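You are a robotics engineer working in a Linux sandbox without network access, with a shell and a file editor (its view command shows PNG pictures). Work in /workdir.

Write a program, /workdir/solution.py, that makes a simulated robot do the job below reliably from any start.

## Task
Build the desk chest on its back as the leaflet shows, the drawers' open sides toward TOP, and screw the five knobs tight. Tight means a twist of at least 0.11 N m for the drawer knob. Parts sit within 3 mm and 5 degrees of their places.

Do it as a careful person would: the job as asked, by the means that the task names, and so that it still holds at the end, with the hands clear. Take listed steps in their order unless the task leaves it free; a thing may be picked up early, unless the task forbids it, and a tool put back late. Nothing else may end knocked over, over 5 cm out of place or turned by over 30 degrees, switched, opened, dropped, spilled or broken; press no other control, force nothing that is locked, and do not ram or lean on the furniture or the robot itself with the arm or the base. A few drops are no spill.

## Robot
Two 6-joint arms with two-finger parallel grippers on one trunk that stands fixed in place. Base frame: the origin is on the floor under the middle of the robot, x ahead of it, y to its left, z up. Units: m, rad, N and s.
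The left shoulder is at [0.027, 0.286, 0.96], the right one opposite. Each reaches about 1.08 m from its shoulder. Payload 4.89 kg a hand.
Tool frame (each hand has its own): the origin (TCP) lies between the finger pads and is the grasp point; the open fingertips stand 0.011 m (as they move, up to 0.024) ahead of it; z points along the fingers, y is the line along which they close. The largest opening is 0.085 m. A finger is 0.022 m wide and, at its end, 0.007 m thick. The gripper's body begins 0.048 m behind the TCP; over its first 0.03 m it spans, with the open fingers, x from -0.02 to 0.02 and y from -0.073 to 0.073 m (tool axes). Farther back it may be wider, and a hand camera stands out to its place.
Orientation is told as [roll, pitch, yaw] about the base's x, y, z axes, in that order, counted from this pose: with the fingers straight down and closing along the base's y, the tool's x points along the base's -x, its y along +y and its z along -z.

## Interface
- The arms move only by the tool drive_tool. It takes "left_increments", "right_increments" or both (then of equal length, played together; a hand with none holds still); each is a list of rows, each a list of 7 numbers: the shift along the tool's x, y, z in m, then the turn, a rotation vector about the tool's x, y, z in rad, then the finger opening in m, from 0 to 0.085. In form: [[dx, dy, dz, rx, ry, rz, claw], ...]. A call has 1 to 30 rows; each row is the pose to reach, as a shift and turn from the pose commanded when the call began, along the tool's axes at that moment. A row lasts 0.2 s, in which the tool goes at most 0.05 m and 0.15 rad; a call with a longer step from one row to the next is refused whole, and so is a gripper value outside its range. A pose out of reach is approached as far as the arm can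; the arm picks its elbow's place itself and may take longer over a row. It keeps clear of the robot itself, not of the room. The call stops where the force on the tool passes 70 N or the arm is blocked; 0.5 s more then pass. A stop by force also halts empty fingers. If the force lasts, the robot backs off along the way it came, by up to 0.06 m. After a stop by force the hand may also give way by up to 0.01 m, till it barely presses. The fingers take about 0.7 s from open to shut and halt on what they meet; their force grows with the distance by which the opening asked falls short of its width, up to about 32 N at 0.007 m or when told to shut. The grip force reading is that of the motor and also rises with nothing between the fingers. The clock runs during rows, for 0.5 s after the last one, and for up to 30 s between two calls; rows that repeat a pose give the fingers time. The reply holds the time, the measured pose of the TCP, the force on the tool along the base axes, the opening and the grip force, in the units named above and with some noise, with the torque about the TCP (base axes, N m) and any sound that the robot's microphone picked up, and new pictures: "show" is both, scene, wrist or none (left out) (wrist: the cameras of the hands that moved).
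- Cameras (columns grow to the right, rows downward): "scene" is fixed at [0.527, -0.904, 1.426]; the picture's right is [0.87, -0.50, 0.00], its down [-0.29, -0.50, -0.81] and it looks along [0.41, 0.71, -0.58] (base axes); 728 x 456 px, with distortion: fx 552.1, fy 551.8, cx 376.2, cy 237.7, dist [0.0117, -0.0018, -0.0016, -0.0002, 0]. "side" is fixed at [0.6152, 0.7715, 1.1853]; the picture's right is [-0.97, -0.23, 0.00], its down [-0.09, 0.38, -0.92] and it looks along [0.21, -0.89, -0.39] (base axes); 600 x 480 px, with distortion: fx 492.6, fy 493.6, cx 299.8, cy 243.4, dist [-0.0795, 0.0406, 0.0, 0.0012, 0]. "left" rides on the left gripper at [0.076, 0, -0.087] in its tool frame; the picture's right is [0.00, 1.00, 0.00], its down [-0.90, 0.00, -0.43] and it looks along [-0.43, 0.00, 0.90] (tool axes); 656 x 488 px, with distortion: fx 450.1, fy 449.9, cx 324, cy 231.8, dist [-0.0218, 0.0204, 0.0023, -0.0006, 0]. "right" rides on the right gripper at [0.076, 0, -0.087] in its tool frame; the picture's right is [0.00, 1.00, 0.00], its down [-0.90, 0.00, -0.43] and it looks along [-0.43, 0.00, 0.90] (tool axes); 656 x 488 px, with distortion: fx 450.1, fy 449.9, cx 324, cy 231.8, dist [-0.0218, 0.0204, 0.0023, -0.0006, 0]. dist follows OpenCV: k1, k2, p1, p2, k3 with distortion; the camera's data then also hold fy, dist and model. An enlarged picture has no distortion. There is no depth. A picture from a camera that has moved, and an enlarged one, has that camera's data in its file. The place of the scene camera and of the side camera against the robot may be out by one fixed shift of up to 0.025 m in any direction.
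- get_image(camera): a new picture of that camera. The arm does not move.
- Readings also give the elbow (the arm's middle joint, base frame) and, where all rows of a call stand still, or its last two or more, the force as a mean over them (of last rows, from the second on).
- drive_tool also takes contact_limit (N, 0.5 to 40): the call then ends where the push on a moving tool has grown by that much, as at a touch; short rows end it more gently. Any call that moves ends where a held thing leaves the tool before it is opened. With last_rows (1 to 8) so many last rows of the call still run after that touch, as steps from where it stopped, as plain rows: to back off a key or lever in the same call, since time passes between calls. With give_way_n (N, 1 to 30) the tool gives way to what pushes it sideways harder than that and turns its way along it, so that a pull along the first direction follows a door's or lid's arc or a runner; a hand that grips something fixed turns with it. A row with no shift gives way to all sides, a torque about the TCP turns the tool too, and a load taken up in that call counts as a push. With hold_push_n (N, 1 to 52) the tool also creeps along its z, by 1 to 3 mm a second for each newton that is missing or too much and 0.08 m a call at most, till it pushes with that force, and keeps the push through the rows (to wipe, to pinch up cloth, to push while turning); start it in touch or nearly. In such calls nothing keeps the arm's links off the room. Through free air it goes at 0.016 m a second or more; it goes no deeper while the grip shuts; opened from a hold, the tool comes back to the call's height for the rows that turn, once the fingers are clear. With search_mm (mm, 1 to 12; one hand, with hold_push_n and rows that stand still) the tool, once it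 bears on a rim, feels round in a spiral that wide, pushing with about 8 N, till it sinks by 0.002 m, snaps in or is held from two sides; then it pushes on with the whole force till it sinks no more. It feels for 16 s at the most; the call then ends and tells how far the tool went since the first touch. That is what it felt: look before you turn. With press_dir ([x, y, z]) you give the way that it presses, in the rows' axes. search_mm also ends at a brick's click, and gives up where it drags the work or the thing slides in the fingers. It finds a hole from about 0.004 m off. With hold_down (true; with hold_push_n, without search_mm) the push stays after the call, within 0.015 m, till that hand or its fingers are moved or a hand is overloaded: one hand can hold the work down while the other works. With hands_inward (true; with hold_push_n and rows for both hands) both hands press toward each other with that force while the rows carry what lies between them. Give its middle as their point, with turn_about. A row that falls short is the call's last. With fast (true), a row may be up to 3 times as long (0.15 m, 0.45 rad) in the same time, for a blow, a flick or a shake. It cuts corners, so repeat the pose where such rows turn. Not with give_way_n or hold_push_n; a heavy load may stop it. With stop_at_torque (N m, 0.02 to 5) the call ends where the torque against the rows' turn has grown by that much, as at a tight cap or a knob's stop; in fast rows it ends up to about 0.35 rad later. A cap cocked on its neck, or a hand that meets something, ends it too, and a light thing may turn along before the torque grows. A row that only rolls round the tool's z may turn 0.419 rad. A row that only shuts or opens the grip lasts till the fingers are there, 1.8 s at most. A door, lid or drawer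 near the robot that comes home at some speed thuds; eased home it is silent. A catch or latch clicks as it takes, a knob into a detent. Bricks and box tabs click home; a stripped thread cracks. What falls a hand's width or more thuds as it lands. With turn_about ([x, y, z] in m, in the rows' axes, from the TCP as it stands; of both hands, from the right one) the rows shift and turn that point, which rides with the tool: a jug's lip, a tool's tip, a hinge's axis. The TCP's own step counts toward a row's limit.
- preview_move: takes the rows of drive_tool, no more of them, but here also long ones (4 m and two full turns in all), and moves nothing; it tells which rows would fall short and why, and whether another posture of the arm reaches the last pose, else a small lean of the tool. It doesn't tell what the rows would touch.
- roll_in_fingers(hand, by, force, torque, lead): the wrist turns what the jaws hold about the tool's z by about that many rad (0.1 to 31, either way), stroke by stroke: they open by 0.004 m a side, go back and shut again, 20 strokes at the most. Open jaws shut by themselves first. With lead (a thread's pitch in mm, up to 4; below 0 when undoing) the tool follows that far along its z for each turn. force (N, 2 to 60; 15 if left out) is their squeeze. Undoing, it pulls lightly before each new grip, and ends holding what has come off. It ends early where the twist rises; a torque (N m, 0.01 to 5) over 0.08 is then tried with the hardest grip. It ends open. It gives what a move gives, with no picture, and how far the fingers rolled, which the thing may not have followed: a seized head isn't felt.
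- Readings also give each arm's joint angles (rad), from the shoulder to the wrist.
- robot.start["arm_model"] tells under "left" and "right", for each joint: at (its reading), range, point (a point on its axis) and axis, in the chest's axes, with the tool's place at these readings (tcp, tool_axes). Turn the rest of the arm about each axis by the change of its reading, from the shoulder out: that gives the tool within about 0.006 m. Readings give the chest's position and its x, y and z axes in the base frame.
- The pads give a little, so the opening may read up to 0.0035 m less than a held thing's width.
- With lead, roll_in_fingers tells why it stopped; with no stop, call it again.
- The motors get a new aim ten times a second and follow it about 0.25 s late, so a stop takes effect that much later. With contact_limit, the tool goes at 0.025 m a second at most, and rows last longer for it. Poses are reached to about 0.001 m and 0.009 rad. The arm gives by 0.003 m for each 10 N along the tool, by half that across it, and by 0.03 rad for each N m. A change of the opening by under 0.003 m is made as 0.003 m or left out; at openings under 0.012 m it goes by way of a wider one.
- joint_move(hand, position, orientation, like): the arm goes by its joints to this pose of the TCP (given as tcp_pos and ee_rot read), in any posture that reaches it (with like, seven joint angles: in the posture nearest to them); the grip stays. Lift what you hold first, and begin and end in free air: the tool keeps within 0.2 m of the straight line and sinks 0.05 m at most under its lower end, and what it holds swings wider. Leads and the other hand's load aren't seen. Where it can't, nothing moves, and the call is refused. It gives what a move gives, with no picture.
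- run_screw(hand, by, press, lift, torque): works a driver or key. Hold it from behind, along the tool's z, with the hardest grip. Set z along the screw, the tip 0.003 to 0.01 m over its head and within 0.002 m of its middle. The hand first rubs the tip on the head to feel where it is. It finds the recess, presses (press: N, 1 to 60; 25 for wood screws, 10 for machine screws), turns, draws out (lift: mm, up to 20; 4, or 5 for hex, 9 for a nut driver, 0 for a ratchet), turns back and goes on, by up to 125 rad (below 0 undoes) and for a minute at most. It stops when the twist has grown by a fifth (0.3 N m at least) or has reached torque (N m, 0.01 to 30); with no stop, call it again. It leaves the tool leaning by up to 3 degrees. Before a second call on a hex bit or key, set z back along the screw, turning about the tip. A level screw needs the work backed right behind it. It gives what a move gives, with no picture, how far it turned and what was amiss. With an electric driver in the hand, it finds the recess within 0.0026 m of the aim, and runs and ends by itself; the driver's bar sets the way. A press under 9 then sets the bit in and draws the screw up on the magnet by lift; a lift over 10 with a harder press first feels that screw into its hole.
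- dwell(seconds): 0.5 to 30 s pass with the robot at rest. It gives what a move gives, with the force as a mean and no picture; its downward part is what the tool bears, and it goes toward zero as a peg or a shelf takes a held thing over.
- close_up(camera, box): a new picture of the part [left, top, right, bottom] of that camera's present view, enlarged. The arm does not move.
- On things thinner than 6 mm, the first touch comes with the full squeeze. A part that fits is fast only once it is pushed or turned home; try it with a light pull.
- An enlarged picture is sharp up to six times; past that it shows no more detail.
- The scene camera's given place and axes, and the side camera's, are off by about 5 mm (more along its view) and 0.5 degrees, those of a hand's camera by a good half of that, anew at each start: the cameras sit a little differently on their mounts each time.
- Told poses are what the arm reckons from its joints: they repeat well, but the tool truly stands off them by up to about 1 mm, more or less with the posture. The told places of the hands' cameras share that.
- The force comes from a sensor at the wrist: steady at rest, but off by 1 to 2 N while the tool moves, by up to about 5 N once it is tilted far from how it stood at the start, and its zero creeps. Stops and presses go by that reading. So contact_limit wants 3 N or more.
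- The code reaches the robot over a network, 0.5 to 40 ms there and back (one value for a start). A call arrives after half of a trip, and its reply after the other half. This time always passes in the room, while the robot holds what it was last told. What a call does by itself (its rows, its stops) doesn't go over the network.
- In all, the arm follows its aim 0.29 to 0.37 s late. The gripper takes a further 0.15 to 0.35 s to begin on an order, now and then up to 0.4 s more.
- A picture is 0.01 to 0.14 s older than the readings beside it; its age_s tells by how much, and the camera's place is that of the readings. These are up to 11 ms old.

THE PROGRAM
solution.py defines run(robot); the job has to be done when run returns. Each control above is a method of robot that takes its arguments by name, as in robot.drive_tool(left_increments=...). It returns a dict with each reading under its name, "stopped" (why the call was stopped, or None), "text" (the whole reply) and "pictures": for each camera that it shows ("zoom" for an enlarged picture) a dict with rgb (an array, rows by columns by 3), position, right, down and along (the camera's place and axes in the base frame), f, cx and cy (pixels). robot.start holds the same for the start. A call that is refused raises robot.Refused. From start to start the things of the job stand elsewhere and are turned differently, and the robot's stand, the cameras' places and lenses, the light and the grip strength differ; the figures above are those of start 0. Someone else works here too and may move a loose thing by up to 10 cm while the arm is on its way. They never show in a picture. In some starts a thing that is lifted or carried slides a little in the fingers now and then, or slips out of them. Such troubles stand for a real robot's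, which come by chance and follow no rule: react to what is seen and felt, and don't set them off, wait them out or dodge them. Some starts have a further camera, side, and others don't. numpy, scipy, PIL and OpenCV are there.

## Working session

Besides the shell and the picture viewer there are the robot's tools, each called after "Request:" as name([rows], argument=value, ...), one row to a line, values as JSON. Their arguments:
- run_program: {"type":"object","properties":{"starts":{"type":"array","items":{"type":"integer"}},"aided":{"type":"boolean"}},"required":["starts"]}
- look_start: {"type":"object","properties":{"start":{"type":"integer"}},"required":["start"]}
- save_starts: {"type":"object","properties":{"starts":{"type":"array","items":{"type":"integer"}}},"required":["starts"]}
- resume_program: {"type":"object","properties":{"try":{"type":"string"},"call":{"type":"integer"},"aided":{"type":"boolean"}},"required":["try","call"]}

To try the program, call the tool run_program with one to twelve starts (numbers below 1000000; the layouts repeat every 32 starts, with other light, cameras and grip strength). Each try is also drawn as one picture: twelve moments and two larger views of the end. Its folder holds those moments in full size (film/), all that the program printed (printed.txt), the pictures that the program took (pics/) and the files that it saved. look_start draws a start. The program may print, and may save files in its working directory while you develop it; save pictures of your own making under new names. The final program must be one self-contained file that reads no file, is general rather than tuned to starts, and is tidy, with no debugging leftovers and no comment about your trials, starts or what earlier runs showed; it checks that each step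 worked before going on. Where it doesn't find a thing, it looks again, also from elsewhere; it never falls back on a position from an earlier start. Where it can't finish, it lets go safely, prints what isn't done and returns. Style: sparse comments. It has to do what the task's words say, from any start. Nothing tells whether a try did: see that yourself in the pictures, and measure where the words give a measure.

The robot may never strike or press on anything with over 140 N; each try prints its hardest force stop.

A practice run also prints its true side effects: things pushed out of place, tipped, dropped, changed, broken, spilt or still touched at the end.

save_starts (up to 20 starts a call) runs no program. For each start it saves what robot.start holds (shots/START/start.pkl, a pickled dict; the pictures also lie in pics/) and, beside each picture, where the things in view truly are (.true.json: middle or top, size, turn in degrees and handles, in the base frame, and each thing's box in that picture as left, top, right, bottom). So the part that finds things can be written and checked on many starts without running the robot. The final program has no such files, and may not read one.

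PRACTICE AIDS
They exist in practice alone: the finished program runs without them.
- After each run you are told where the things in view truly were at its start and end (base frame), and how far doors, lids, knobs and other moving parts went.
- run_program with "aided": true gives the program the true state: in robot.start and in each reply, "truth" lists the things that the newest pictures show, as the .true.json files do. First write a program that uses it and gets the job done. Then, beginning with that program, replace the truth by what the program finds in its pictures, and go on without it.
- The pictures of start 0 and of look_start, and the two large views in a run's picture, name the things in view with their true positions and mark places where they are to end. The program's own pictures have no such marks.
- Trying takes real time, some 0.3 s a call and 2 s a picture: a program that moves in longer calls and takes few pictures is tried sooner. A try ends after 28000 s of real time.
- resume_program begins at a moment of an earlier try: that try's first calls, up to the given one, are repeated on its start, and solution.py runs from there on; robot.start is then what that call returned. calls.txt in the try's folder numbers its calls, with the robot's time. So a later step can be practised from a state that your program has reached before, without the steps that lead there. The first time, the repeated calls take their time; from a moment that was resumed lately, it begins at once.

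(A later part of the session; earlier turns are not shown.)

Request:
run_program(starts=[64,65,66,67,69,70,71,73,74,75,77,79], aided=true)

```text
start 64: the program ran to its end; ended at 554 s after 337 calls; force stops 0; side effects: none; picture: runs/038_start64/film.png
truly, at the start (base frame, m): chest side middle [0.79, 0.32, 0.789], turned 90.0 degrees; chest side middle [0.789, 0.265, 0.789], turned -90.0 degrees; chest top middle [0.96, 0.22, 0.787], turned -90.0 degrees; chest shelf middle [1.01, 0.22, 0.787], turned -90.0 degrees; chest floor middle [0.91, 0.22, 0.787], turned -90.0 degrees; drawer divider middle [0.835, 0.21, 0.786], turned -90.0 degrees; drawer divider middle [0.835, 0.158, 0.786], turned -90.0 degrees; drawer divider middle [0.835, 0.106, 0.786], turned -90.0 degrees; chest foot middle [0.74, 0.195, 0.787], turned -90.0 degrees; chest foot middle [0.74, 0.125, 0.787], turned -90.0 degrees; small drawer middle [1.075, -0.25, 0.787], turned -55.0 degrees; small drawer middle [0.794, -0.46, 0.787], turned 157.0 degrees; small drawer middle [0.903, -0.335, 0.787], turned -67.0 degrees; wide drawer middle [1.073, -0.386, 0.787], turned -89.0 degrees; wide drawer middle [0.961, -0.44, 0.787], turned -156.0 degrees; drawer knob middle [0.785, -0.311, 0.751], turned 155.0 degrees
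truly, at the end (base frame, m): chest side middle [0.901, 0.056, 0.77], turned 89.0 degrees; chest side middle [0.9, -0.224, 0.79], turned -90.0 degrees; chest top middle [0.96, 0.221, 0.787], turned -90.0 degrees; chest shelf middle [1.01, 0.22, 0.787], turned -90.0 degrees; chest floor middle [0.749, -0.061, 0.782], turned -90.0 degrees; drawer divider middle [0.835, 0.21, 0.786], turned -90.0 degrees; drawer divider middle [0.835, 0.158, 0.786], turned -90.0 degrees; drawer divider middle [0.835, 0.106, 0.786], turned -90.0 degrees; chest foot middle [0.74, 0.195, 0.787], turned -90.0 degrees; chest foot middle [0.74, 0.125, 0.787], turned -90.0 degrees; small drawer middle [1.075, -0.25, 0.787], turned -55.0 degrees; small drawer middle [0.794, -0.46, 0.787], turned 157.0 degrees; small drawer middle [0.903, -0.335, 0.787], turned -67.0 degrees; wide drawer middle [1.073, -0.386, 0.787], turned -89.0 degrees; wide drawer middle [0.961, -0.44, 0.787], turned -156.0 degrees; drawer knob middle [0.785, -0.311, 0.751], turned 155.0 degrees
Trouble: a side slipped out of the fingers
Trouble: a floor slipped out of the fingers
Trouble: there is no way to get at the left side
Trouble: there is no way to get at the left side
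Trouble: there is no way to get at the left side
Trouble: there is no way to get at the left side
Trouble: there is no way to get at the left side
CRASH RuntimeError('enough 19')

start 65: the program ran to its end; ended at 937 s after 518 calls; force stops 0; side effects: none; picture: runs/038_start65/film.png
truly, at the start (base frame, m): chest side middle [0.74, 0.32, 0.789], turned 90.0 degrees; chest side middle [0.739, 0.265, 0.789], turned -90.0 degrees; chest top middle [0.91, 0.22, 0.787], turned -90.0 degrees; chest shelf middle [0.96, 0.22, 0.787], turned -90.0 degrees; chest floor middle [0.86, 0.22, 0.787], turned -90.0 degrees; drawer divider middle [0.785, 0.21, 0.786], turned -90.0 degrees; drawer divider middle [0.785, 0.158, 0.786], turned -90.0 degrees; drawer divider middle [0.785, 0.106, 0.786], turned -90.0 degrees; chest foot middle [0.69, 0.195, 0.787], turned -90.0 degrees; chest foot middle [0.69, 0.125, 0.787], turned -90.0 degrees; small drawer middle [0.693, -0.071, 0.787], turned 165.0 degrees; small drawer middle [0.651, -0.452, 0.787], turned -63.0 degrees; small drawer middle [0.858, -0.516, 0.787], turned 99.0 degrees; wide drawer middle [0.92, -0.416, 0.787], turned 11.0 degrees; wide drawer middle [1.018, -0.566, 0.787], turned 165.0 degrees; drawer knob middle [0.71, -0.202, 0.751], turned -125.0 degrees
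truly, at the end (base frame, m): chest side middle [0.85, 0.023, 0.79], turned 90.0 degrees; chest side middle [0.85, -0.224, 0.79], turned -90.0 degrees; chest top middle [0.782, -0.1, 0.792], turned -90.0 degrees; chest shelf middle [0.845, -0.1, 0.792], turned -90.0 degrees; chest floor middle [0.908, -0.1, 0.792], turned -90.0 degrees; drawer divider middle [0.877, -0.1, 0.792], turned -90.0 degrees; drawer divider middle [0.814, -0.059, 0.792], turned -90.0 degrees; drawer divider middle [0.814, -0.141, 0.792], turned -90.0 degrees; chest foot middle [0.936, 0.024, 0.792], turned 90.0 degrees; chest foot middle [0.936, -0.224, 0.792], turned 91.0 degrees; small drawer middle [0.642, -0.023, 0.787], turned 162.0 degrees; small drawer middle [0.651, -0.452, 0.787], turned -63.0 degrees; small drawer middle [0.858, -0.516, 0.787], turned 99.0 degrees; wide drawer middle [0.92, -0.416, 0.787], turned 11.0 degrees; wide drawer middle [1.018, -0.566, 0.787], turned 165.0 degrees; drawer knob middle [0.71, -0.202, 0.751], turned -125.0 degrees
Trouble: a foot slipped out of the fingers
Trouble: the fingers did not get hold of a foot
Trouble: a foot slipped out of the fingers
CRASH RuntimeError('enough 10')

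start 66: the program ran to its end; ended at 421 s after 283 calls; force stops 0; side effects: none; picture: runs/038_start66/film.png
truly, at the start (base frame, m): chest side middle [0.739, 0.37, 0.789], turned 90.0 degrees; chest side middle [0.739, 0.315, 0.789], turned -90.0 degrees; chest top middle [0.91, 0.27, 0.787], turned -90.0 degrees; chest shelf middle [0.96, 0.27, 0.787], turned -90.0 degrees; chest floor middle [0.86, 0.27, 0.787], turned -90.0 degrees; drawer divider middle [0.785, 0.26, 0.786], turned -90.0 degrees; drawer divider middle [0.785, 0.208, 0.786], turned -90.0 degrees; drawer divider middle [0.785, 0.156, 0.786], turned -90.0 degrees; chest foot middle [0.69, 0.245, 0.787], turned -90.0 degrees; chest foot middle [0.69, 0.175, 0.787], turned -90.0 degrees; small drawer middle [1.027, -0.236, 0.787], turned -10.0 degrees; small drawer middle [1.047, -0.357, 0.787], turned 55.0 degrees; small drawer middle [0.718, -0.327, 0.787], turned -80.0 degrees; wide drawer middle [0.996, -0.523, 0.787], turned 45.0 degrees; wide drawer middle [0.877, -0.307, 0.787], turned -97.0 degrees; drawer knob middle [0.64, -0.094, 0.751], turned -127.0 degrees
truly, at the end (base frame, m): chest side middle [0.847, 0.025, 0.757], turned -68.0 degrees; chest side middle [0.848, -0.174, 0.79], turned -90.0 degrees; chest top middle [0.91, 0.27, 0.787], turned -90.0 degrees; chest shelf middle [0.96, 0.27, 0.787], turned -90.0 degrees; chest floor middle [0.86, 0.27, 0.787], turned -90.0 degrees; drawer divider middle [0.785, 0.26, 0.786], turned -90.0 degrees; drawer divider middle [0.785, 0.208, 0.786], turned -90.0 degrees; drawer divider middle [0.785, 0.156, 0.786], turned -90.0 degrees; chest foot middle [0.69, 0.245, 0.787], turned -90.0 degrees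; chest foot middle [0.69, 0.175, 0.787], turned -90.0 degrees; small drawer middle [1.027, -0.236, 0.787], turned -10.0 degrees; small drawer middle [1.047, -0.357, 0.787], turned 55.0 degrees; small drawer middle [0.718, -0.327, 0.787], turned -80.0 degrees; wide drawer middle [0.996, -0.523, 0.787], turned 45.0 degrees; wide drawer middle [0.877, -0.307, 0.787], turned -97.0 degrees; drawer knob middle [0.64, -0.094, 0.751], turned -127.0 degrees
Trouble: a side slipped out of the fingers
Trouble: there is no way to get at the left side
Trouble: there is no way to get at the left side
Trouble: there is no way to get at the left side
Trouble: there is no way to get at the left side
Trouble: there is no way to get at the left side
Trouble: there is no way to get at the left side
Trouble: there is no way to get at the left side
CRASH RuntimeError('enough 19')

start 67: the program ran to its end; ended at 671 s after 403 calls; force stops 0; side effects: none; picture: runs/038_start67/film.png
truly, at the start (base frame, m): chest side middle [0.74, 0.37, 0.789], turned 90.0 degrees; chest side middle [0.739, 0.315, 0.789], turned -90.0 degrees; chest top middle [0.91, 0.27, 0.787], turned -90.0 degrees; chest shelf middle [0.96, 0.27, 0.787], turned -90.0 degrees; chest floor middle [0.86, 0.27, 0.787], turned -90.0 degrees; drawer divider middle [0.785, 0.26, 0.786], turned -90.0 degrees; drawer divider middle [0.785, 0.208, 0.786], turned -90.0 degrees; drawer divider middle [0.785, 0.156, 0.786], turned -90.0 degrees; chest foot middle [0.69, 0.245, 0.787], turned -90.0 degrees; chest foot middle [0.69, 0.175, 0.787], turned -90.0 degrees; small drawer middle [1.055, -0.276, 0.787], turned -30.0 degrees; small drawer middle [0.683, -0.185, 0.787], turned -32.0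 degrees; small drawer middle [0.746, -0.351, 0.787], turned 91.0 degrees; wide drawer middle [0.891, -0.299, 0.787], turned -16.0 degrees; wide drawer middle [0.778, -0.437, 0.787], turned -172.0 degrees; drawer knob middle [0.768, -0.238, 0.751], turned -70.0 degrees
truly, at the end (base frame, m): chest side middle [0.849, 0.074, 0.79], turned 90.0 degrees; chest side middle [0.849, -0.173, 0.79], turned -90.0 degrees; chest top middle [0.781, -0.05, 0.792], turned -90.0 degrees; chest shelf middle [0.844, -0.05, 0.792], turned -90.0 degrees; chest floor middle [0.907, -0.05, 0.792], turned -90.0 degrees; drawer divider middle [0.875, -0.05, 0.792], turned -90.0 degrees; drawer divider middle [0.812, -0.009, 0.792], turned -90.0 degrees; drawer divider middle [0.813, -0.091, 0.792], turned -90.0 degrees; chest foot middle [0.935, 0.074, 0.792], turned -90.0 degrees; chest foot middle [0.935, -0.174, 0.792], turned -90.0 degrees; small drawer middle [1.055, -0.276, 0.787], turned -30.0 degrees; small drawer middle [0.683, -0.185, 0.787], turned -32.0 degrees; small drawer middle [0.746, -0.351, 0.787], turned 91.0 degrees; wide drawer middle [0.891, -0.299, 0.787], turned -16.0 degrees; wide drawer middle [0.778, -0.437, 0.787], turned -172.0 degrees; drawer knob middle [0.768, -0.238, 0.751], turned -70.0 degrees
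Trouble: a side slipped out of the fingers
CRASH RuntimeError('enough 10')

start 69: the program ran to its end; ended at 1291 s after 757 calls; force stops 0; side effects: none; picture: runs/038_start69/film.png
truly, at the start (base frame, m): chest side middle [0.79, 0.37, 0.789], turned 90.0 degrees; chest side middle [0.789, 0.315, 0.789], turned -90.0 degrees; chest top middle [0.96, 0.27, 0.787], turned -90.0 degrees; chest shelf middle [1.01, 0.27, 0.787], turned -90.0 degrees; chest floor middle [0.91, 0.27, 0.787], turned -90.0 degrees; drawer divider middle [0.835, 0.26, 0.786], turned -90.0 degrees; drawer divider middle [0.835, 0.208, 0.786], turned -90.0 degrees; drawer divider middle [0.835, 0.156, 0.786], turned -90.0 degrees; chest foot middle [0.74, 0.245, 0.787], turned -90.0 degrees; chest foot middle [0.74, 0.175, 0.787], turned -90.0 degrees; small drawer middle [0.787, -0.391, 0.787], turned -109.0 degrees; small drawer middle [0.886, -0.292, 0.787], turned 127.0 degrees; small drawer middle [0.721, -0.239, 0.787], turned 94.0 degrees; wide drawer middle [1.062, -0.293, 0.787], turned -96.0 degrees; wide drawer middle [1.127, -0.492, 0.787], turned -180.0 degrees; drawer knob middle [0.714, -0.547, 0.751], turned 76.0 degrees
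truly, at the end (base frame, m): chest side middle [0.899, 0.073, 0.79], turned 90.0 degrees; chest side middle [0.899, -0.174, 0.79], turned -90.0 degrees; chest top middle [0.831, -0.05, 0.792], turned -90.0 degrees; chest shelf middle [0.894, -0.05, 0.792], turned -90.0 degrees; chest floor middle [0.958, -0.051, 0.792], turned -90.0 degrees; drawer divider middle [0.926, -0.05, 0.792], turned -90.0 degrees; drawer divider middle [0.863, -0.01, 0.792], turned -90.0 degrees; drawer divider middle [0.863, -0.09, 0.792], turned 90.0 degrees; chest foot middle [0.986, 0.073, 0.792], turned -91.0 degrees; chest foot middle [0.746, 0.081, 0.75], turned 18.0 degrees; small drawer middle [0.787, -0.391, 0.787], turned -109.0 degrees; small drawer middle [0.886, -0.292, 0.787], turned 127.0 degrees; small drawer middle [0.721, -0.239, 0.787], turned 94.0 degrees; wide drawer middle [1.062, -0.293, 0.787], turned -96.0 degrees; wide drawer middle [1.127, -0.492, 0.787], turned -180.0 degrees; drawer knob middle [0.714, -0.547, 0.751], turned 76.0 degrees
Trouble: a side slipped out of the fingers
Trouble: the fingers did not get hold of a floor
Trouble: a divider slipped out of the fingers
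Trouble: a foot slipped out of the fingers
Trouble: a foot slipped out of the fingers
Trouble: the fingers did not get hold of a foot
Trouble: there is no way to get at the right foot
Trouble: the fingers did not get hold of a foot
Trouble: there is no way to get at the right foot
Trouble: there is no way to get at the right foot
Trouble: there is no way to get at the right foot
Trouble: there is no way to get at the right foot
Trouble: there is no way to get at the right foot
Trouble: there is no way to get at the right foot
CRASH RuntimeError('enough 11')

start 70: the program ran to its end; ended at 944 s after 547 calls; force stops 0; side effects: none; picture: runs/038_start70/film.png
truly, at the start (base frame, m): chest side middle [0.74, 0.42, 0.789], turned 90.0 degrees; chest side middle [0.739, 0.365, 0.789], turned -90.0 degrees; chest top middle [0.91, 0.32, 0.787], turned -90.0 degrees; chest shelf middle [0.96, 0.32, 0.787], turned -90.0 degrees; chest floor middle [0.86, 0.32, 0.787], turned -90.0 degrees; drawer divider middle [0.785, 0.31, 0.786], turned -90.0 degrees; drawer divider middle [0.785, 0.258, 0.786], turned -90.0 degrees; drawer divider middle [0.785, 0.206, 0.786], turned -90.0 degrees; chest foot middle [0.69, 0.295, 0.787], turned -90.0 degrees; chest foot middle [0.69, 0.225, 0.787], turned -90.0 degrees; small drawer middle [0.678, -0.018, 0.787], turned -74.0 degrees; small drawer middle [0.926, -0.513, 0.787], turned -70.0 degrees; small drawer middle [0.785, -0.491, 0.787], turned -45.0 degrees; wide drawer middle [0.731, -0.238, 0.787], turned -24.0 degrees; wide drawer middle [0.926, -0.304, 0.787], turned 125.0 degrees; drawer knob middle [0.827, -0.231, 0.751], turned -13.0 degrees
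truly, at the end (base frame, m): chest side middle [0.849, 0.124, 0.79], turned 90.0 degrees; chest side middle [0.848, -0.123, 0.79], turned -90.0 degrees; chest top middle [0.781, 0.001, 0.792], turned -90.0 degrees; chest shelf middle [0.844, 0.0, 0.792], turned -90.0 degrees; chest floor middle [0.907, 0.0, 0.792], turned -90.0 degrees; drawer divider middle [0.875, 0.001, 0.792], turned -90.0 degrees; drawer divider middle [0.813, 0.041, 0.792], turned -90.0 degrees; drawer divider middle [0.812, -0.04, 0.792], turned 90.0 degrees; chest foot middle [0.937, 0.123, 0.792], turned -90.0 degrees; chest foot middle [0.936, -0.123, 0.792], turned -89.0 degrees; small drawer middle [0.678, -0.018, 0.787], turned -74.0 degrees; small drawer middle [0.926, -0.513, 0.787], turned -70.0 degrees; small drawer middle [0.785, -0.491, 0.787], turned -45.0 degrees; wide drawer middle [0.731, -0.238, 0.787], turned -24.0 degrees; wide drawer middle [0.926, -0.304, 0.787], turned 125.0 degrees; drawer knob middle [0.827, -0.231, 0.751], turned -13.0 degrees
Trouble: a side slipped out of the fingers
Trouble: a side slipped out of the fingers
Trouble: a divider is no longer where it was
CRASH RuntimeError('enough 10')

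start 71: the program ran to its end; ended at 564 s after 267 calls; force stops 0; side effects: none; picture: runs/038_start71/film.png
truly, at the start (base frame, m): chest side middle [0.74, 0.37, 0.789], turned 90.0 degrees; chest side middle [0.739, 0.315, 0.789], turned -90.0 degrees; chest top middle [0.91, 0.27, 0.787], turned -90.0 degrees; chest shelf middle [0.96, 0.27, 0.787], turned -90.0 degrees; chest floor middle [0.86, 0.27, 0.787], turned -90.0 degrees; drawer divider middle [0.785, 0.26, 0.786], turned -90.0 degrees; drawer divider middle [0.785, 0.208, 0.786], turned -90.0 degrees; drawer divider middle [0.785, 0.156, 0.786], turned -90.0 degrees; chest foot middle [0.69, 0.245, 0.787], turned -90.0 degrees; chest foot middle [0.69, 0.175, 0.787], turned -90.0 degrees; small drawer middle [1.019, -0.145, 0.787], turned -86.0 degrees; small drawer middle [0.742, -0.41, 0.787], turned -163.0 degrees; small drawer middle [0.83, -0.512, 0.787], turned -73.0 degrees; wide drawer middle [0.912, -0.29, 0.787], turned 156.0 degrees; wide drawer middle [1.039, -0.443, 0.787], turned 18.0 degrees; drawer knob middle [0.684, -0.001, 0.751], turned -88.0 degrees
truly, at the end (base frame, m): chest side middle [0.74, 0.37, 0.789], turned 90.0 degrees; chest side middle [0.739, 0.315, 0.789], turned -90.0 degrees; chest top middle [0.91, 0.27, 0.787], turned -90.0 degrees; chest shelf middle [0.96, 0.27, 0.787], turned -90.0 degrees; chest floor middle [0.86, 0.27, 0.787], turned -90.0 degrees; drawer divider middle [0.785, 0.26, 0.786], turned -90.0 degrees; drawer divider middle [0.785, 0.208, 0.786], turned -90.0 degrees; drawer divider middle [0.785, 0.156, 0.786], turned -90.0 degrees; chest foot middle [0.69, 0.245, 0.787], turned -90.0 degrees;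 chest foot middle [0.69, 0.175, 0.787], turned -90.0 degrees; small drawer middle [1.019, -0.145, 0.787], turned -86.0 degrees; small drawer middle [0.742, -0.41, 0.787], turned -163.0 degrees; small drawer middle [0.83, -0.512, 0.787], turned -73.0 degrees; wide drawer middle [0.912, -0.29, 0.787], turned 156.0 degrees; wide drawer middle [1.039, -0.443, 0.787], turned 18.0 degrees; drawer knob middle [0.684, -0.001, 0.751], turned -88.0 degrees
Trouble: a side is no longer where it was
CRASH RuntimeError('enough reviews')

start 73: the program ran to its end; ended at 439 s after 275 calls; force stops 0; side effects: none; picture: runs/038_start73/film.png
truly, at the start (base frame, m): chest side middle [0.74, 0.47, 0.789], turned 90.0 degrees; chest side middle [0.739, 0.415, 0.789], turned -90.0 degrees; chest top middle [0.91, 0.37, 0.787], turned -90.0 degrees; chest shelf middle [0.96, 0.37, 0.787], turned -90.0 degrees; chest floor middle [0.86, 0.37, 0.787], turned -90.0 degrees; drawer divider middle [0.785, 0.36, 0.786], turned -90.0 degrees; drawer divider middle [0.785, 0.308, 0.786], turned -90.0 degrees; drawer divider middle [0.785, 0.256, 0.786], turned -90.0 degrees; chest foot middle [0.69, 0.345, 0.787], turned -90.0 degrees; chest foot middle [0.69, 0.275, 0.787], turned -90.0 degrees; small drawer middle [0.696, -0.26, 0.787], turned 66.0 degrees; small drawer middle [0.801, -0.199, 0.787], turned 155.0 degrees; small drawer middle [0.809, -0.475, 0.787], turned -118.0 degrees; wide drawer middle [1.065, -0.126, 0.787], turned 96.0 degrees; wide drawer middle [0.993, -0.331, 0.787], turned 157.0 degrees; drawer knob middle [0.719, -0.356, 0.751], turned 122.0 degrees
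truly, at the end (base frame, m): chest side middle [0.848, 0.173, 0.79], turned 90.0 degrees; chest side middle [0.85, -0.106, 0.756], turned 90.0 degrees; chest top middle [0.91, 0.37, 0.787], turned -90.0 degrees; chest shelf middle [0.96, 0.37, 0.787], turned -90.0 degrees; chest floor middle [0.86, 0.37, 0.787], turned -90.0 degrees; drawer divider middle [0.785, 0.36, 0.786], turned -90.0 degrees; drawer divider middle [0.785, 0.308, 0.786], turned -90.0 degrees; drawer divider middle [0.785, 0.256, 0.786], turned -90.0 degrees; chest foot middle [0.69, 0.345, 0.787], turned -90.0 degrees; chest foot middle [0.69, 0.275, 0.787], turned -90.0 degrees; small drawer middle [0.696, -0.26, 0.787], turned 66.0 degrees; small drawer middle [0.801, -0.2, 0.787], turned 156.0 degrees; small drawer middle [0.809, -0.475, 0.787], turned -118.0 degrees; wide drawer middle [1.065, -0.126, 0.787], turned 96.0 degrees; wide drawer middle [0.993, -0.331, 0.787], turned 157.0 degrees; drawer knob middle [0.719, -0.356, 0.751], turned 122.0 degrees
Trouble: a side slipped out of the fingers
Trouble: there is no way to get at the right side
Trouble: there is no way to get at the right side
Trouble: there is no way to get at the right side
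Trouble: there is no way to get at the right side
Trouble: there is no way to get at the right side
Trouble: there is no way to get at the right side
Trouble: there is no way to get at the right side
Trouble: there is no way to get at the right side
CRASH RuntimeError('enough 19')

start 74: the program ran to its end; ended at 514 s after 343 calls; force stops 0; side effects: none; picture: runs/038_start74/film.png
truly, at the start (base frame, m): chest side middle [0.74, 0.37, 0.789], turned 90.0 degrees; chest side middle [0.739, 0.315, 0.789], turned -90.0 degrees; chest top middle [0.91, 0.27, 0.787], turned -90.0 degrees; chest shelf middle [0.96, 0.27, 0.787], turned -90.0 degrees; chest floor middle [0.86, 0.27, 0.787], turned -90.0 degrees; drawer divider middle [0.785, 0.26, 0.786], turned -90.0 degrees; drawer divider middle [0.785, 0.208, 0.786], turned -90.0 degrees; drawer divider middle [0.785, 0.156, 0.786], turned -90.0 degrees; chest foot middle [0.69, 0.245, 0.787], turned -90.0 degrees; chest foot middle [0.69, 0.175, 0.787], turned -90.0 degrees; small drawer middle [0.805, -0.406, 0.787], turned 118.0 degrees; small drawer middle [0.919, -0.316, 0.787], turned -31.0 degrees; small drawer middle [1.049, -0.332, 0.787], turned -158.0 degrees; wide drawer middle [1.025, -0.205, 0.787], turned 72.0 degrees; wide drawer middle [0.906, -0.493, 0.787], turned -75.0 degrees; drawer knob middle [0.677, -0.016, 0.751], turned 53.0 degrees
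truly, at the end (base frame, m): chest side middle [0.849, 0.074, 0.79], turned 90.0 degrees; chest side middle [0.85, -0.173, 0.79], turned -90.0 degrees; chest top middle [0.782, -0.05, 0.792], turned -90.0 degrees; chest shelf middle [0.985, 0.159, 0.762], turned -92.0 degrees; chest floor middle [0.908, -0.05, 0.792], turned -90.0 degrees; drawer divider middle [0.785, 0.26, 0.786], turned -90.0 degrees; drawer divider middle [0.785, 0.208, 0.786], turned -90.0 degrees; drawer divider middle [0.785, 0.156, 0.786], turned -90.0 degrees; chest foot middle [0.69, 0.245, 0.787], turned -90.0 degrees; chest foot middle [0.69, 0.175, 0.787], turned -90.0 degrees; small drawer middle [0.805, -0.406, 0.787], turned 118.0 degrees; small drawer middle [0.919, -0.316, 0.787], turned -31.0 degrees; small drawer middle [1.049, -0.332, 0.787], turned -158.0 degrees; wide drawer middle [1.025, -0.205, 0.787], turned 72.0 degrees; wide drawer middle [0.906, -0.493, 0.787], turned -75.0 degrees; drawer knob middle [0.677, -0.016, 0.751], turned 53.0 degrees
Trouble: a shelf slipped out of the fingers
Trouble: there is no way to get at the shelf
Trouble: there is no way to get at the shelf
Trouble: there is no way to get at the shelf
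Trouble: there is no way to get at the shelf
Trouble: there is no way to get at the shelf
Trouble: there is no way to get at the shelf
Trouble: there is no way to get at the shelf
CRASH RuntimeError('enough 16')

start 75: the program ran to its end; ended at 980 s after 528 calls; force stops 0; side effects: none; picture: runs/038_start75/film.png
truly, at the start (base frame, m): chest side middle [0.74, 0.32, 0.789], turned 90.0 degrees; chest side middle [0.739, 0.265, 0.789], turned -90.0 degrees; chest top middle [0.91, 0.22, 0.787], turned -90.0 degrees; chest shelf middle [0.96, 0.22, 0.787], turned -90.0 degrees; chest floor middle [0.86, 0.22, 0.787], turned -90.0 degrees; drawer divider middle [0.785, 0.21, 0.786], turned -90.0 degrees; drawer divider middle [0.785, 0.158, 0.786], turned -90.0 degrees; drawer divider middle [0.785, 0.106, 0.786], turned -90.0 degrees; chest foot middle [0.69, 0.195, 0.787], turned -90.0 degrees; chest foot middle [0.69, 0.125, 0.787], turned -90.0 degrees; small drawer middle [0.866, -0.475, 0.787], turned -158.0 degrees; small drawer middle [1.037, -0.408, 0.787], turned 23.0 degrees; small drawer middle [0.671, -0.452, 0.787], turned -38.0 degrees; wide drawer middle [0.84, -0.36, 0.787], turned -83.0 degrees; wide drawer middle [0.869, -0.645, 0.787], turned 100.0 degrees; drawer knob middle [0.708, -0.31, 0.751], turned 82.0 degrees
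truly, at the end (base frame, m): chest side middle [0.764, 0.19, 0.8], turned 90.0 degrees; chest side middle [0.85, -0.223, 0.79], turned -90.0 degrees; chest top middle [0.91, 0.22, 0.787], turned -90.0 degrees; chest shelf middle [0.96, 0.22, 0.787], turned -90.0 degrees; chest floor middle [0.86, 0.221, 0.787], turned -90.0 degrees; drawer divider middle [0.784, 0.215, 0.787], turned -90.0 degrees; drawer divider middle [0.786, 0.153, 0.787], turned -90.0 degrees; drawer divider middle [0.785, 0.106, 0.786], turned -90.0 degrees; chest foot middle [0.66, 0.177, 0.768], turned -34.0 degrees; chest foot middle [0.69, 0.125, 0.787], turned -90.0 degrees; small drawer middle [0.866, -0.475, 0.787], turned -158.0 degrees; small drawer middle [1.037, -0.408, 0.787], turned 23.0 degrees; small drawer middle [0.671, -0.452, 0.787], turned -38.0 degrees; wide drawer middle [0.84, -0.36, 0.787], turned -83.0 degrees; wide drawer middle [0.869, -0.645, 0.787], turned 100.0 degrees; drawer knob middle [0.708, -0.31, 0.751], turned 82.0 degrees
Trouble: a side slipped out of the fingers
Trouble: the fingers did not get hold of a side
Trouble: a side slipped out of the fingers
Trouble: a divider is no longer where it was
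Trouble: the fingers did not get hold of a side
Trouble: the fingers did not get hold of a side
Trouble: the fingers did not get hold of a side
Trouble: the fingers did not get hold of a side
Trouble: the fingers did not get hold of a side
Trouble: the fingers did not get hold of a side
CRASH RuntimeError('enough reviews')

start 77: the program ran to its end; ended at 726 s after 436 calls; force stops 0; side effects: none; picture: runs/038_start77/film.png
truly, at the start (base frame, m): chest side middle [0.74, 0.37, 0.789], turned 90.0 degrees; chest side middle [0.739, 0.315, 0.789], turned -90.0 degrees; chest top middle [0.91, 0.27, 0.787], turned -90.0 degrees; chest shelf middle [0.96, 0.27, 0.787], turned -90.0 degrees; chest floor middle [0.86, 0.27, 0.787], turned -90.0 degrees; drawer divider middle [0.785, 0.26, 0.786], turned -90.0 degrees; drawer divider middle [0.785, 0.208, 0.786], turned -90.0 degrees; drawer divider middle [0.785, 0.156, 0.786], turned -90.0 degrees; chest foot middle [0.69, 0.245, 0.787], turned -90.0 degrees; chest foot middle [0.69, 0.175, 0.787], turned -90.0 degrees; small drawer middle [0.84, -0.379, 0.787], turned -90.0 degrees; small drawer middle [0.786, -0.588, 0.787], turned -91.0 degrees; small drawer middle [0.678, -0.442, 0.787], turned -134.0 degrees; wide drawer middle [0.995, -0.257, 0.787], turned -29.0 degrees; wide drawer middle [1.008, -0.458, 0.787], turned -93.0 degrees; drawer knob middle [0.653, -0.021, 0.751], turned 92.0 degrees
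truly, at the end (base frame, m): chest side middle [0.849, 0.073, 0.79], turned 90.0 degrees; chest side middle [0.85, -0.174, 0.79], turned -90.0 degrees; chest top middle [0.782, -0.05, 0.792], turned -90.0 degrees; chest shelf middle [0.845, -0.05, 0.792], turned -90.0 degrees; chest floor middle [0.908, -0.05, 0.792], turned -90.0 degrees; drawer divider middle [0.877, -0.05, 0.792], turned -90.0 degrees; drawer divider middle [0.814, -0.01, 0.792], turned 90.0 degrees; drawer divider middle [0.814, -0.091, 0.792], turned -90.0 degrees; chest foot middle [0.936, 0.073, 0.792], turned -90.0 degrees; chest foot middle [0.938, -0.173, 0.793], turned -90.0 degrees; small drawer middle [0.84, -0.379, 0.787], turned -90.0 degrees; small drawer middle [0.786, -0.588, 0.787], turned -91.0 degrees; small drawer middle [0.678, -0.442, 0.787], turned -134.0 degrees; wide drawer middle [0.995, -0.257, 0.787], turned -29.0 degrees; wide drawer middle [1.008, -0.458, 0.787], turned -93.0 degrees; drawer knob middle [0.653, -0.021, 0.751], turned 92.0 degrees
Trouble: a shelf slipped out of the fingers
Trouble: a divider slipped out of the fingers
CRASH RuntimeError('enough 10')

start 79: the program ran to its end; ended at 1078 s after 626 calls; force stops 0; side effects: none; picture: runs/038_start79/film.png
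truly, at the start (base frame, m): chest side middle [0.74, 0.42, 0.789], turned 90.0 degrees; chest side middle [0.739, 0.365, 0.789], turned -90.0 degrees; chest top middle [0.91, 0.32, 0.787], turned -90.0 degrees; chest shelf middle [0.96, 0.32, 0.787], turned -90.0 degrees; chest floor middle [0.86, 0.32, 0.787], turned -90.0 degrees; drawer divider middle [0.785, 0.31, 0.786], turned -90.0 degrees; drawer divider middle [0.785, 0.258, 0.786], turned -90.0 degrees; drawer divider middle [0.785, 0.206, 0.786], turned -90.0 degrees; chest foot middle [0.69, 0.295, 0.787], turned -90.0 degrees; chest foot middle [0.69, 0.225, 0.787], turned -90.0 degrees; small drawer middle [0.666, -0.109, 0.787], turned 139.0 degrees; small drawer middle [0.982, -0.458, 0.787], turned 119.0 degrees; small drawer middle [0.805, -0.4, 0.787], turned 51.0 degrees; wide drawer middle [0.877, -0.257, 0.787], turned -109.0 degrees; wide drawer middle [1.071, -0.323, 0.787], turned 117.0 degrees; drawer knob middle [0.907, -0.421, 0.751], turned -76.0 degrees
truly, at the end (base frame, m): 
Trouble: a side slipped out of the fingers
Trouble: the fingers did not get hold of a side
Trouble: a floor slipped out of the fingers
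Trouble: a divider slipped out of the fingers
Trouble: the left arm fell short
Trouble: the left arm fell short
Trouble: the left arm fell short
Trouble: the left arm fell short
Trouble: the left arm fell short
Trouble: the left arm fell short
Trouble: the left arm fell short
Trouble: the left arm fell short
Trouble: the left arm fell short
Trouble: the left arm fell short
CRASH RuntimeError('enough reviews')
```

```bash
cd /workdir && ls && wc -l src/*.py && cat lg.sh b.sh && ls runs 2>/dev/null | tail -20
```

```text
an.py
b.sh
ba.py
ba2.py
core0.py
exp.py
lg.sh
mont.py
peek.py
pics
reach.py
rs.sh
runs
rv.sh
shots
solution.py
src
start0
sub.py
tl.py
tmp
v1
   174 src/a_base.py
   139 src/b_shapes.py
   440 src/c_vision.py
   198 src/d_arm.py
   170 src/dev.py
    88 src/e_station.py
   277 src/f_plan.py
   255 src/g_bench.py
   189 src/h_moves.py
    95 src/i_knobs.py
   123 src/j_job.py
    11 src/x1.py
     4 src/x2.py
     1 src/x3.py
    14 src/x4.py
  2178 total
#!/bin/bash
# lg.sh run [pattern] : event lines of a run's log
grep -v '^    ' /workdir/runs/$1/log.txt | grep -E "${2:-.}" | cut -c1-${W:-175}
#!/bin/bash
# b.sh [experiment] : builds solution.py with debug hooks
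cd /workdir; cat src/?_*.py src/dev.py ${1:+src/$1.py} > solution.py; python3 -c "import ast;ast.parse(open('solution.py').read())"
037_start37
037_start39
037_start40
037_start42
037_start43
037_start44
037_start45
037_start46
038_start64
038_start65
038_start66
038_start67
038_start69
038_start70
038_start71
038_start73
038_start74
038_start75
038_start77
038_start79
```

```bash
cd /workdir && W=170 ./lg.sh 038_start71 | head -60
```

```text
SURVEY lost: ['small drawer']
BEARINGS T[ 0.8494 -0.0507  0.7404][-0.  0. -0.] T[ 0.8499 -0.0497  0.7397][ 0. -0.  0.] T[0.3007 0.0083 0.1332][0.42 0.42 1.52]
ADVANCE call 49 open 20
 check 025_study_l side LOST s0.32 vis0.46 d[0. 0. 0.][0 0 0] truth[-2  0  0] y-90.0 t0
TROUBLE a side is no longer where it was
 search 032_rev_l side [-0.11   0.365  0.03 ] [0.3, 0.3, 0.3] T[-0.11    0.3649  0.0485][ 0. -0. -0.] truth[-1  1  0] y-90.0 t0 2s
 search 032_rev_l small drawer [-0.11   0.365  0.03 ] [0.19, 0.18, 0.17] T[-0.1573  0.3822  0.0505][-0.02  0.03  3.14] truth[ 326 -477    1] y-86.0 t0 2s
 check 032_rev_l side LOST s0.29 vis0.44 d[0. 0. 0.][0 0 0] truth[-1  0  0] y90.0 t180
 check 032_rev_l floor LOST s0.30 vis0.43 d[0. 0. 0.][0 0 0] truth[-1  1  0] y-90.0 t0
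 check 032_rev_l top LOST s0.28 vis0.35 d[0. 0. 0.][0 0 0] truth[-1  1  0] y-90.0 t0
 check 032_rev_l shelf LOST s0.24 vis0.28 d[0. 0. 0.][0 0 0] truth[-1  1  0] y-90.0 t0
 check 032_rev_l divider LOST s0.27 vis0.39 d[0. 0. 0.][0 0 0] truth[-1  1 -1] y-90.0 t0
 check 032_rev_l divider LOST s0.28 vis0.43 d[0. 0. 0.][0 0 0] truth[-1  1 -1] y-90.0 t0
 check 032_rev_l divider LOST s0.29 vis0.43 d[0. 0. 0.][0 0 0] truth[-1  1 -1] y-90.0 t0
 check 032_rev_l foot ok s0.68 vis0.37 d[-1.2 -0.4 -0.7][ 2 -1 -4] truth[0 1 1] y-90.0 t0
 check 032_rev_l foot ok s0.72 vis0.39 d[-0.9 -0.3 -0.6][-4 -5  6] truth[0 1 1] y-90.0 t0
 search 032_rev_l floor [-0.11   0.365  0.03 ] [0.33, 0.33, 0.33] T[0.0103 0.3198 0.0464][-0.01 -0.01  1.57] truth[0 1 0] y-90.0 t0 2s
 search 032_rev_l top [-0.11   0.365  0.03 ] [0.29, 0.29, 0.29] T[0.0105 0.3198 0.0464][-0.01 -0.01  1.57] truth[49  1  0] y-90.0 t0 2s
 search 032_rev_l shelf [-0.11   0.365  0.03 ] [0.29, 0.29, 0.29] T[0.0102 0.3199 0.0464][ 0.01 -0.   -1.57] truth[100   1   0] y-90.0 t0 2s
 search 032_rev_l side [-0.11   0.365  0.03 ] [0.3, 0.3, 0.3] T[-0.1098  0.3648  0.0485][ 0.  0. -0.] truth[-1  1  0] y-90.0 t0 3s
 search 032_rev_l side [-0.11   0.365  0.03 ] [0.3, 0.3, 0.3] T[-0.1098  0.3648  0.0485][ 0.  0. -0.] truth[-1  1  0] y-90.0 t0 3s
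 search 032_rev_l small drawer [-0.11   0.365  0.03 ] [0.23, 0.22, 0.21] T[0.0289 0.401  0.0462][ 0.   -0.    1.57] truth[ 140 -495    5] y-86.0 t0 3s
 search 032_rev_l divider [-0.11   0.365  0.03 ] [0.31, 0.31, 0.31] T[-0.0653  0.3095  0.0461][-0.01  0.   -0.  ] truth[0 1 0] y-90.0 t0 4s
 search 032_rev_l divider [-0.11   0.365  0.03 ] [0.31, 0.31, 0.31] T[-0.0653  0.3095  0.0461][-0.01  0.   -0.  ] truth[0 1 0] y-90.0 t0 2s
 search 032_rev_l divider [-0.11   0.365  0.03 ] [0.31, 0.31, 0.31] T[-0.0653  0.3095  0.0461][-0.01  0.   -0.  ] truth[0 1 0] y-90.0 t0 3s
 check 037_sur_r wide drawer ok s0.71 vis0.41 d[-0.1  0.3 -0.1][3 3 2] truth[-1  0  1] y156.0 t0
 check 037_sur_r wide drawer ok s0.72 vis0.45 d[-0.3  0.4 -0.5][6 3 0] truth[-1  0  2] y18.0 t0
 check 037_sur_r small drawer ok s0.72 vis0.23 d[ 0.1 -0.1 -0. ][-1 -2  3] truth[-1  0  2] y-73.0 t0
 check 037_sur_r small drawer ok s0.73 vis0.27 d[ 0.2  0.1 -0.1][1 3 1] truth[ 0 -1  2] y-163.0 t0
 check 037_sur_r knob ok s0.62 vis0.24 d[-0.9 -0.3  2.6][  0   0 103] truth[ 1  1 -2] y-88.0 t0
 check 037_sur_r knob ok s0.70 vis0.49 d[-0.   0.1  0.9][   0    0 -430] truth[-65 224   0] y-88.0 t0
 check 037_sur_r knob ok s0.68 vis0.58 d[ 0.1 -0.1 -0.8][    0     0 -2117] truth[-187  414    1] y-88.0 t0
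 check 037_sur_r knob ok s0.69 vis0.53 d[ 0.2  0.2 -0.6][   0    0 1208] truth[-113  249    0] y-88.0 t0
 check 037_sur_r knob ok s0.70 vis0.47 d[0.  0.2 1.1][   0    0 -203] truth[-13 163   0] y-88.0 t0
SURVEY lost: ['floor', 'top', 'shelf', 'side', 'side', 'small drawer', 'divider', 'divider', 'divider']
 search 044_rev_l floor [0.011 0.32  0.03 ] [0.32, 0.32, 0.32] T[0.0103 0.3201 0.0462][-0.   -0.01  1.57] truth[0 1 0] y-90.0 t0 5s
 search 044_rev_l top [0.011 0.32  0.03 ] [0.29, 0.29, 0.29] T[0.0605 0.32   0.0462][-0.01 -0.01  1.57] truth[-1  1  1] y-90.0 t0 2s
 search 044_rev_l shelf [0.011 0.32  0.03 ] [0.29, 0.29, 0.29] T[0.0103 0.3201 0.0462][ 0.01 -0.   -1.57] truth[100   1   1] y-90.0 t0 4s
 search 044_rev_l side [0.011 0.32  0.03 ] [0.29, 0.29, 0.29] T[-0.11    0.3653  0.0486][0.01 0.   0.  ] truth[-1  0  0] y-90.0 t0 3s
 search 044_rev_l side [0.011 0.32  0.03 ] [0.29, 0.29, 0.29] T[-0.11    0.3653  0.0486][0.01 0.   0.  ] truth[-1  0  0] y-90.0 t0 3s
 search 044_rev_l small drawer [0.011 0.32  0.03 ] [0.22, 0.2, 0.19] T[0.0285 0.2469 0.0535][ 1.23 -1.21  1.2 ] truth[ 140 -337   -7] y-86.0 t0 2s
 search 044_rev_l divider [0.011 0.32  0.03 ] [0.23, 0.23, 0.22] T[0.0249 0.2543 0.0692][ 1.45  0.72 -0.72] truth[-90   4 -23] y-90.0 t0 1s
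 search 044_rev_l divider [0.011 0.32  0.03 ] [0.23, 0.23, 0.22] T[0.0249 0.2543 0.0692][ 1.45  0.72 -0.72] truth[-90   4 -23] y-90.0 t0 1s
 search 044_rev_l divider [0.011 0.32  0.03 ] [0.23, 0.23, 0.22] T[0.0249 0.2543 0.0692][ 1.45  0.72 -0.72] truth[-90   4 -23] y-90.0 t0 3s
 check 044_rev_l foot ok s0.65 vis0.33 d[-0.3 -0.6 -0.4][-10   4 -10] truth[1 1 1] y-90.0 t0
 check 044_rev_l foot ok s0.62 vis0.36 d[-0.1  0.1  0.3][ 0  2 25] truth[0 1 0] y-90.0 t0
 search 051_rev_l floor [0.1  0.3  0.03] [0.3, 0.3, 0.3] T[0.0099 0.3205 0.0462][ 0.   -0.    1.57] truth[0 0 0] y-90.0 t0 2s
 search 051_rev_l top [0.1  0.3  0.03] [0.3, 0.3, 0.3] T[0.1099 0.3205 0.0463][ 0.    0.   -1.57] truth[-50   0   0] y-90.0 t0 3s
 search 051_rev_l shelf [0.1  0.3  0.03] [0.29, 0.29, 0.29] T[0.1099 0.3205 0.0463][ 0.   -0.    1.57] truth[0 0 0] y-90.0 t0 2s
 search 051_rev_l side [0.1  0.3  0.03] [0.2, 0.2, 0.2] T[0.1074 0.3595 0.0433][-0.06  0.05 -1.57] truth[-219    7    6] y-90.0 t0 3s
 search 051_rev_l side [0.1  0.3  0.03] [0.2, 0.2, 0.2] T[0.1074 0.3595 0.0433][-0.06  0.05 -1.57] truth[-219    7    6] y-90.0 t0 4s
 search 051_rev_l small drawer [0.1  0.3  0.03] [0.25, 0.22, 0.22] T[0.0788 0.4016 0.0463][ 0.   -0.01  1.57] truth[  90 -496    5] y-86.0 t0 3s
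 search 051_rev_l divider [0.1  0.3  0.03] [0.29, 0.25, 0.24] T[0.1243 0.3994 0.0625][-0.94 -1.57 -1.56] truth[-190  -88  -17] y-90.0 t0 2s
 search 051_rev_l divider [0.1  0.3  0.03] [0.29, 0.25, 0.24] T[0.1243 0.3994 0.0625][-0.94 -1.57 -1.56] truth[-190  -88  -17] y-90.0 t0 2s
 search 051_rev_l divider [0.1  0.3  0.03] [0.29, 0.25, 0.24] T[0.1243 0.3994 0.0625][-0.94 -1.57 -1.56] truth[-190  -88  -17] y-90.0 t0 2s
 search 058_rev_l floor [-0.12  0.3   0.03] [0.32, 0.32, 0.32] T[0.0107 0.3199 0.0462][-0.01 -0.01  1.57] truth[-1  1  0] y-90.0 t0 7s
 search 058_rev_l top [-0.12  0.3   0.03] [0.28, 0.28, 0.27] T[0.0108 0.3199 0.0461][-0.01 -0.01  1.57] truth[49  1  1] y-90.0 t0 6s
 search 058_rev_l shelf [-0.12  0.3   0.03] [0.28, 0.28, 0.28] T[0.0105 0.3199 0.0462][ 0.   -0.   -1.57] truth[99  1  1] y-90.0 t0 4s
 search 058_rev_l side [-0.12  0.3   0.03] [0.3, 0.3, 0.3] T[-0.1092  0.4201  0.0485][ 0.    0.01 -3.14] truth[-1  0  0] y90.0 t180 4s
 search 058_rev_l side [-0.12  0.3   0.03] [0.3, 0.3, 0.3] T[-0.1092  0.4201  0.0485][ 0.    0.01 -3.14] truth[-1  0  0] y90.0 t180 3s
```

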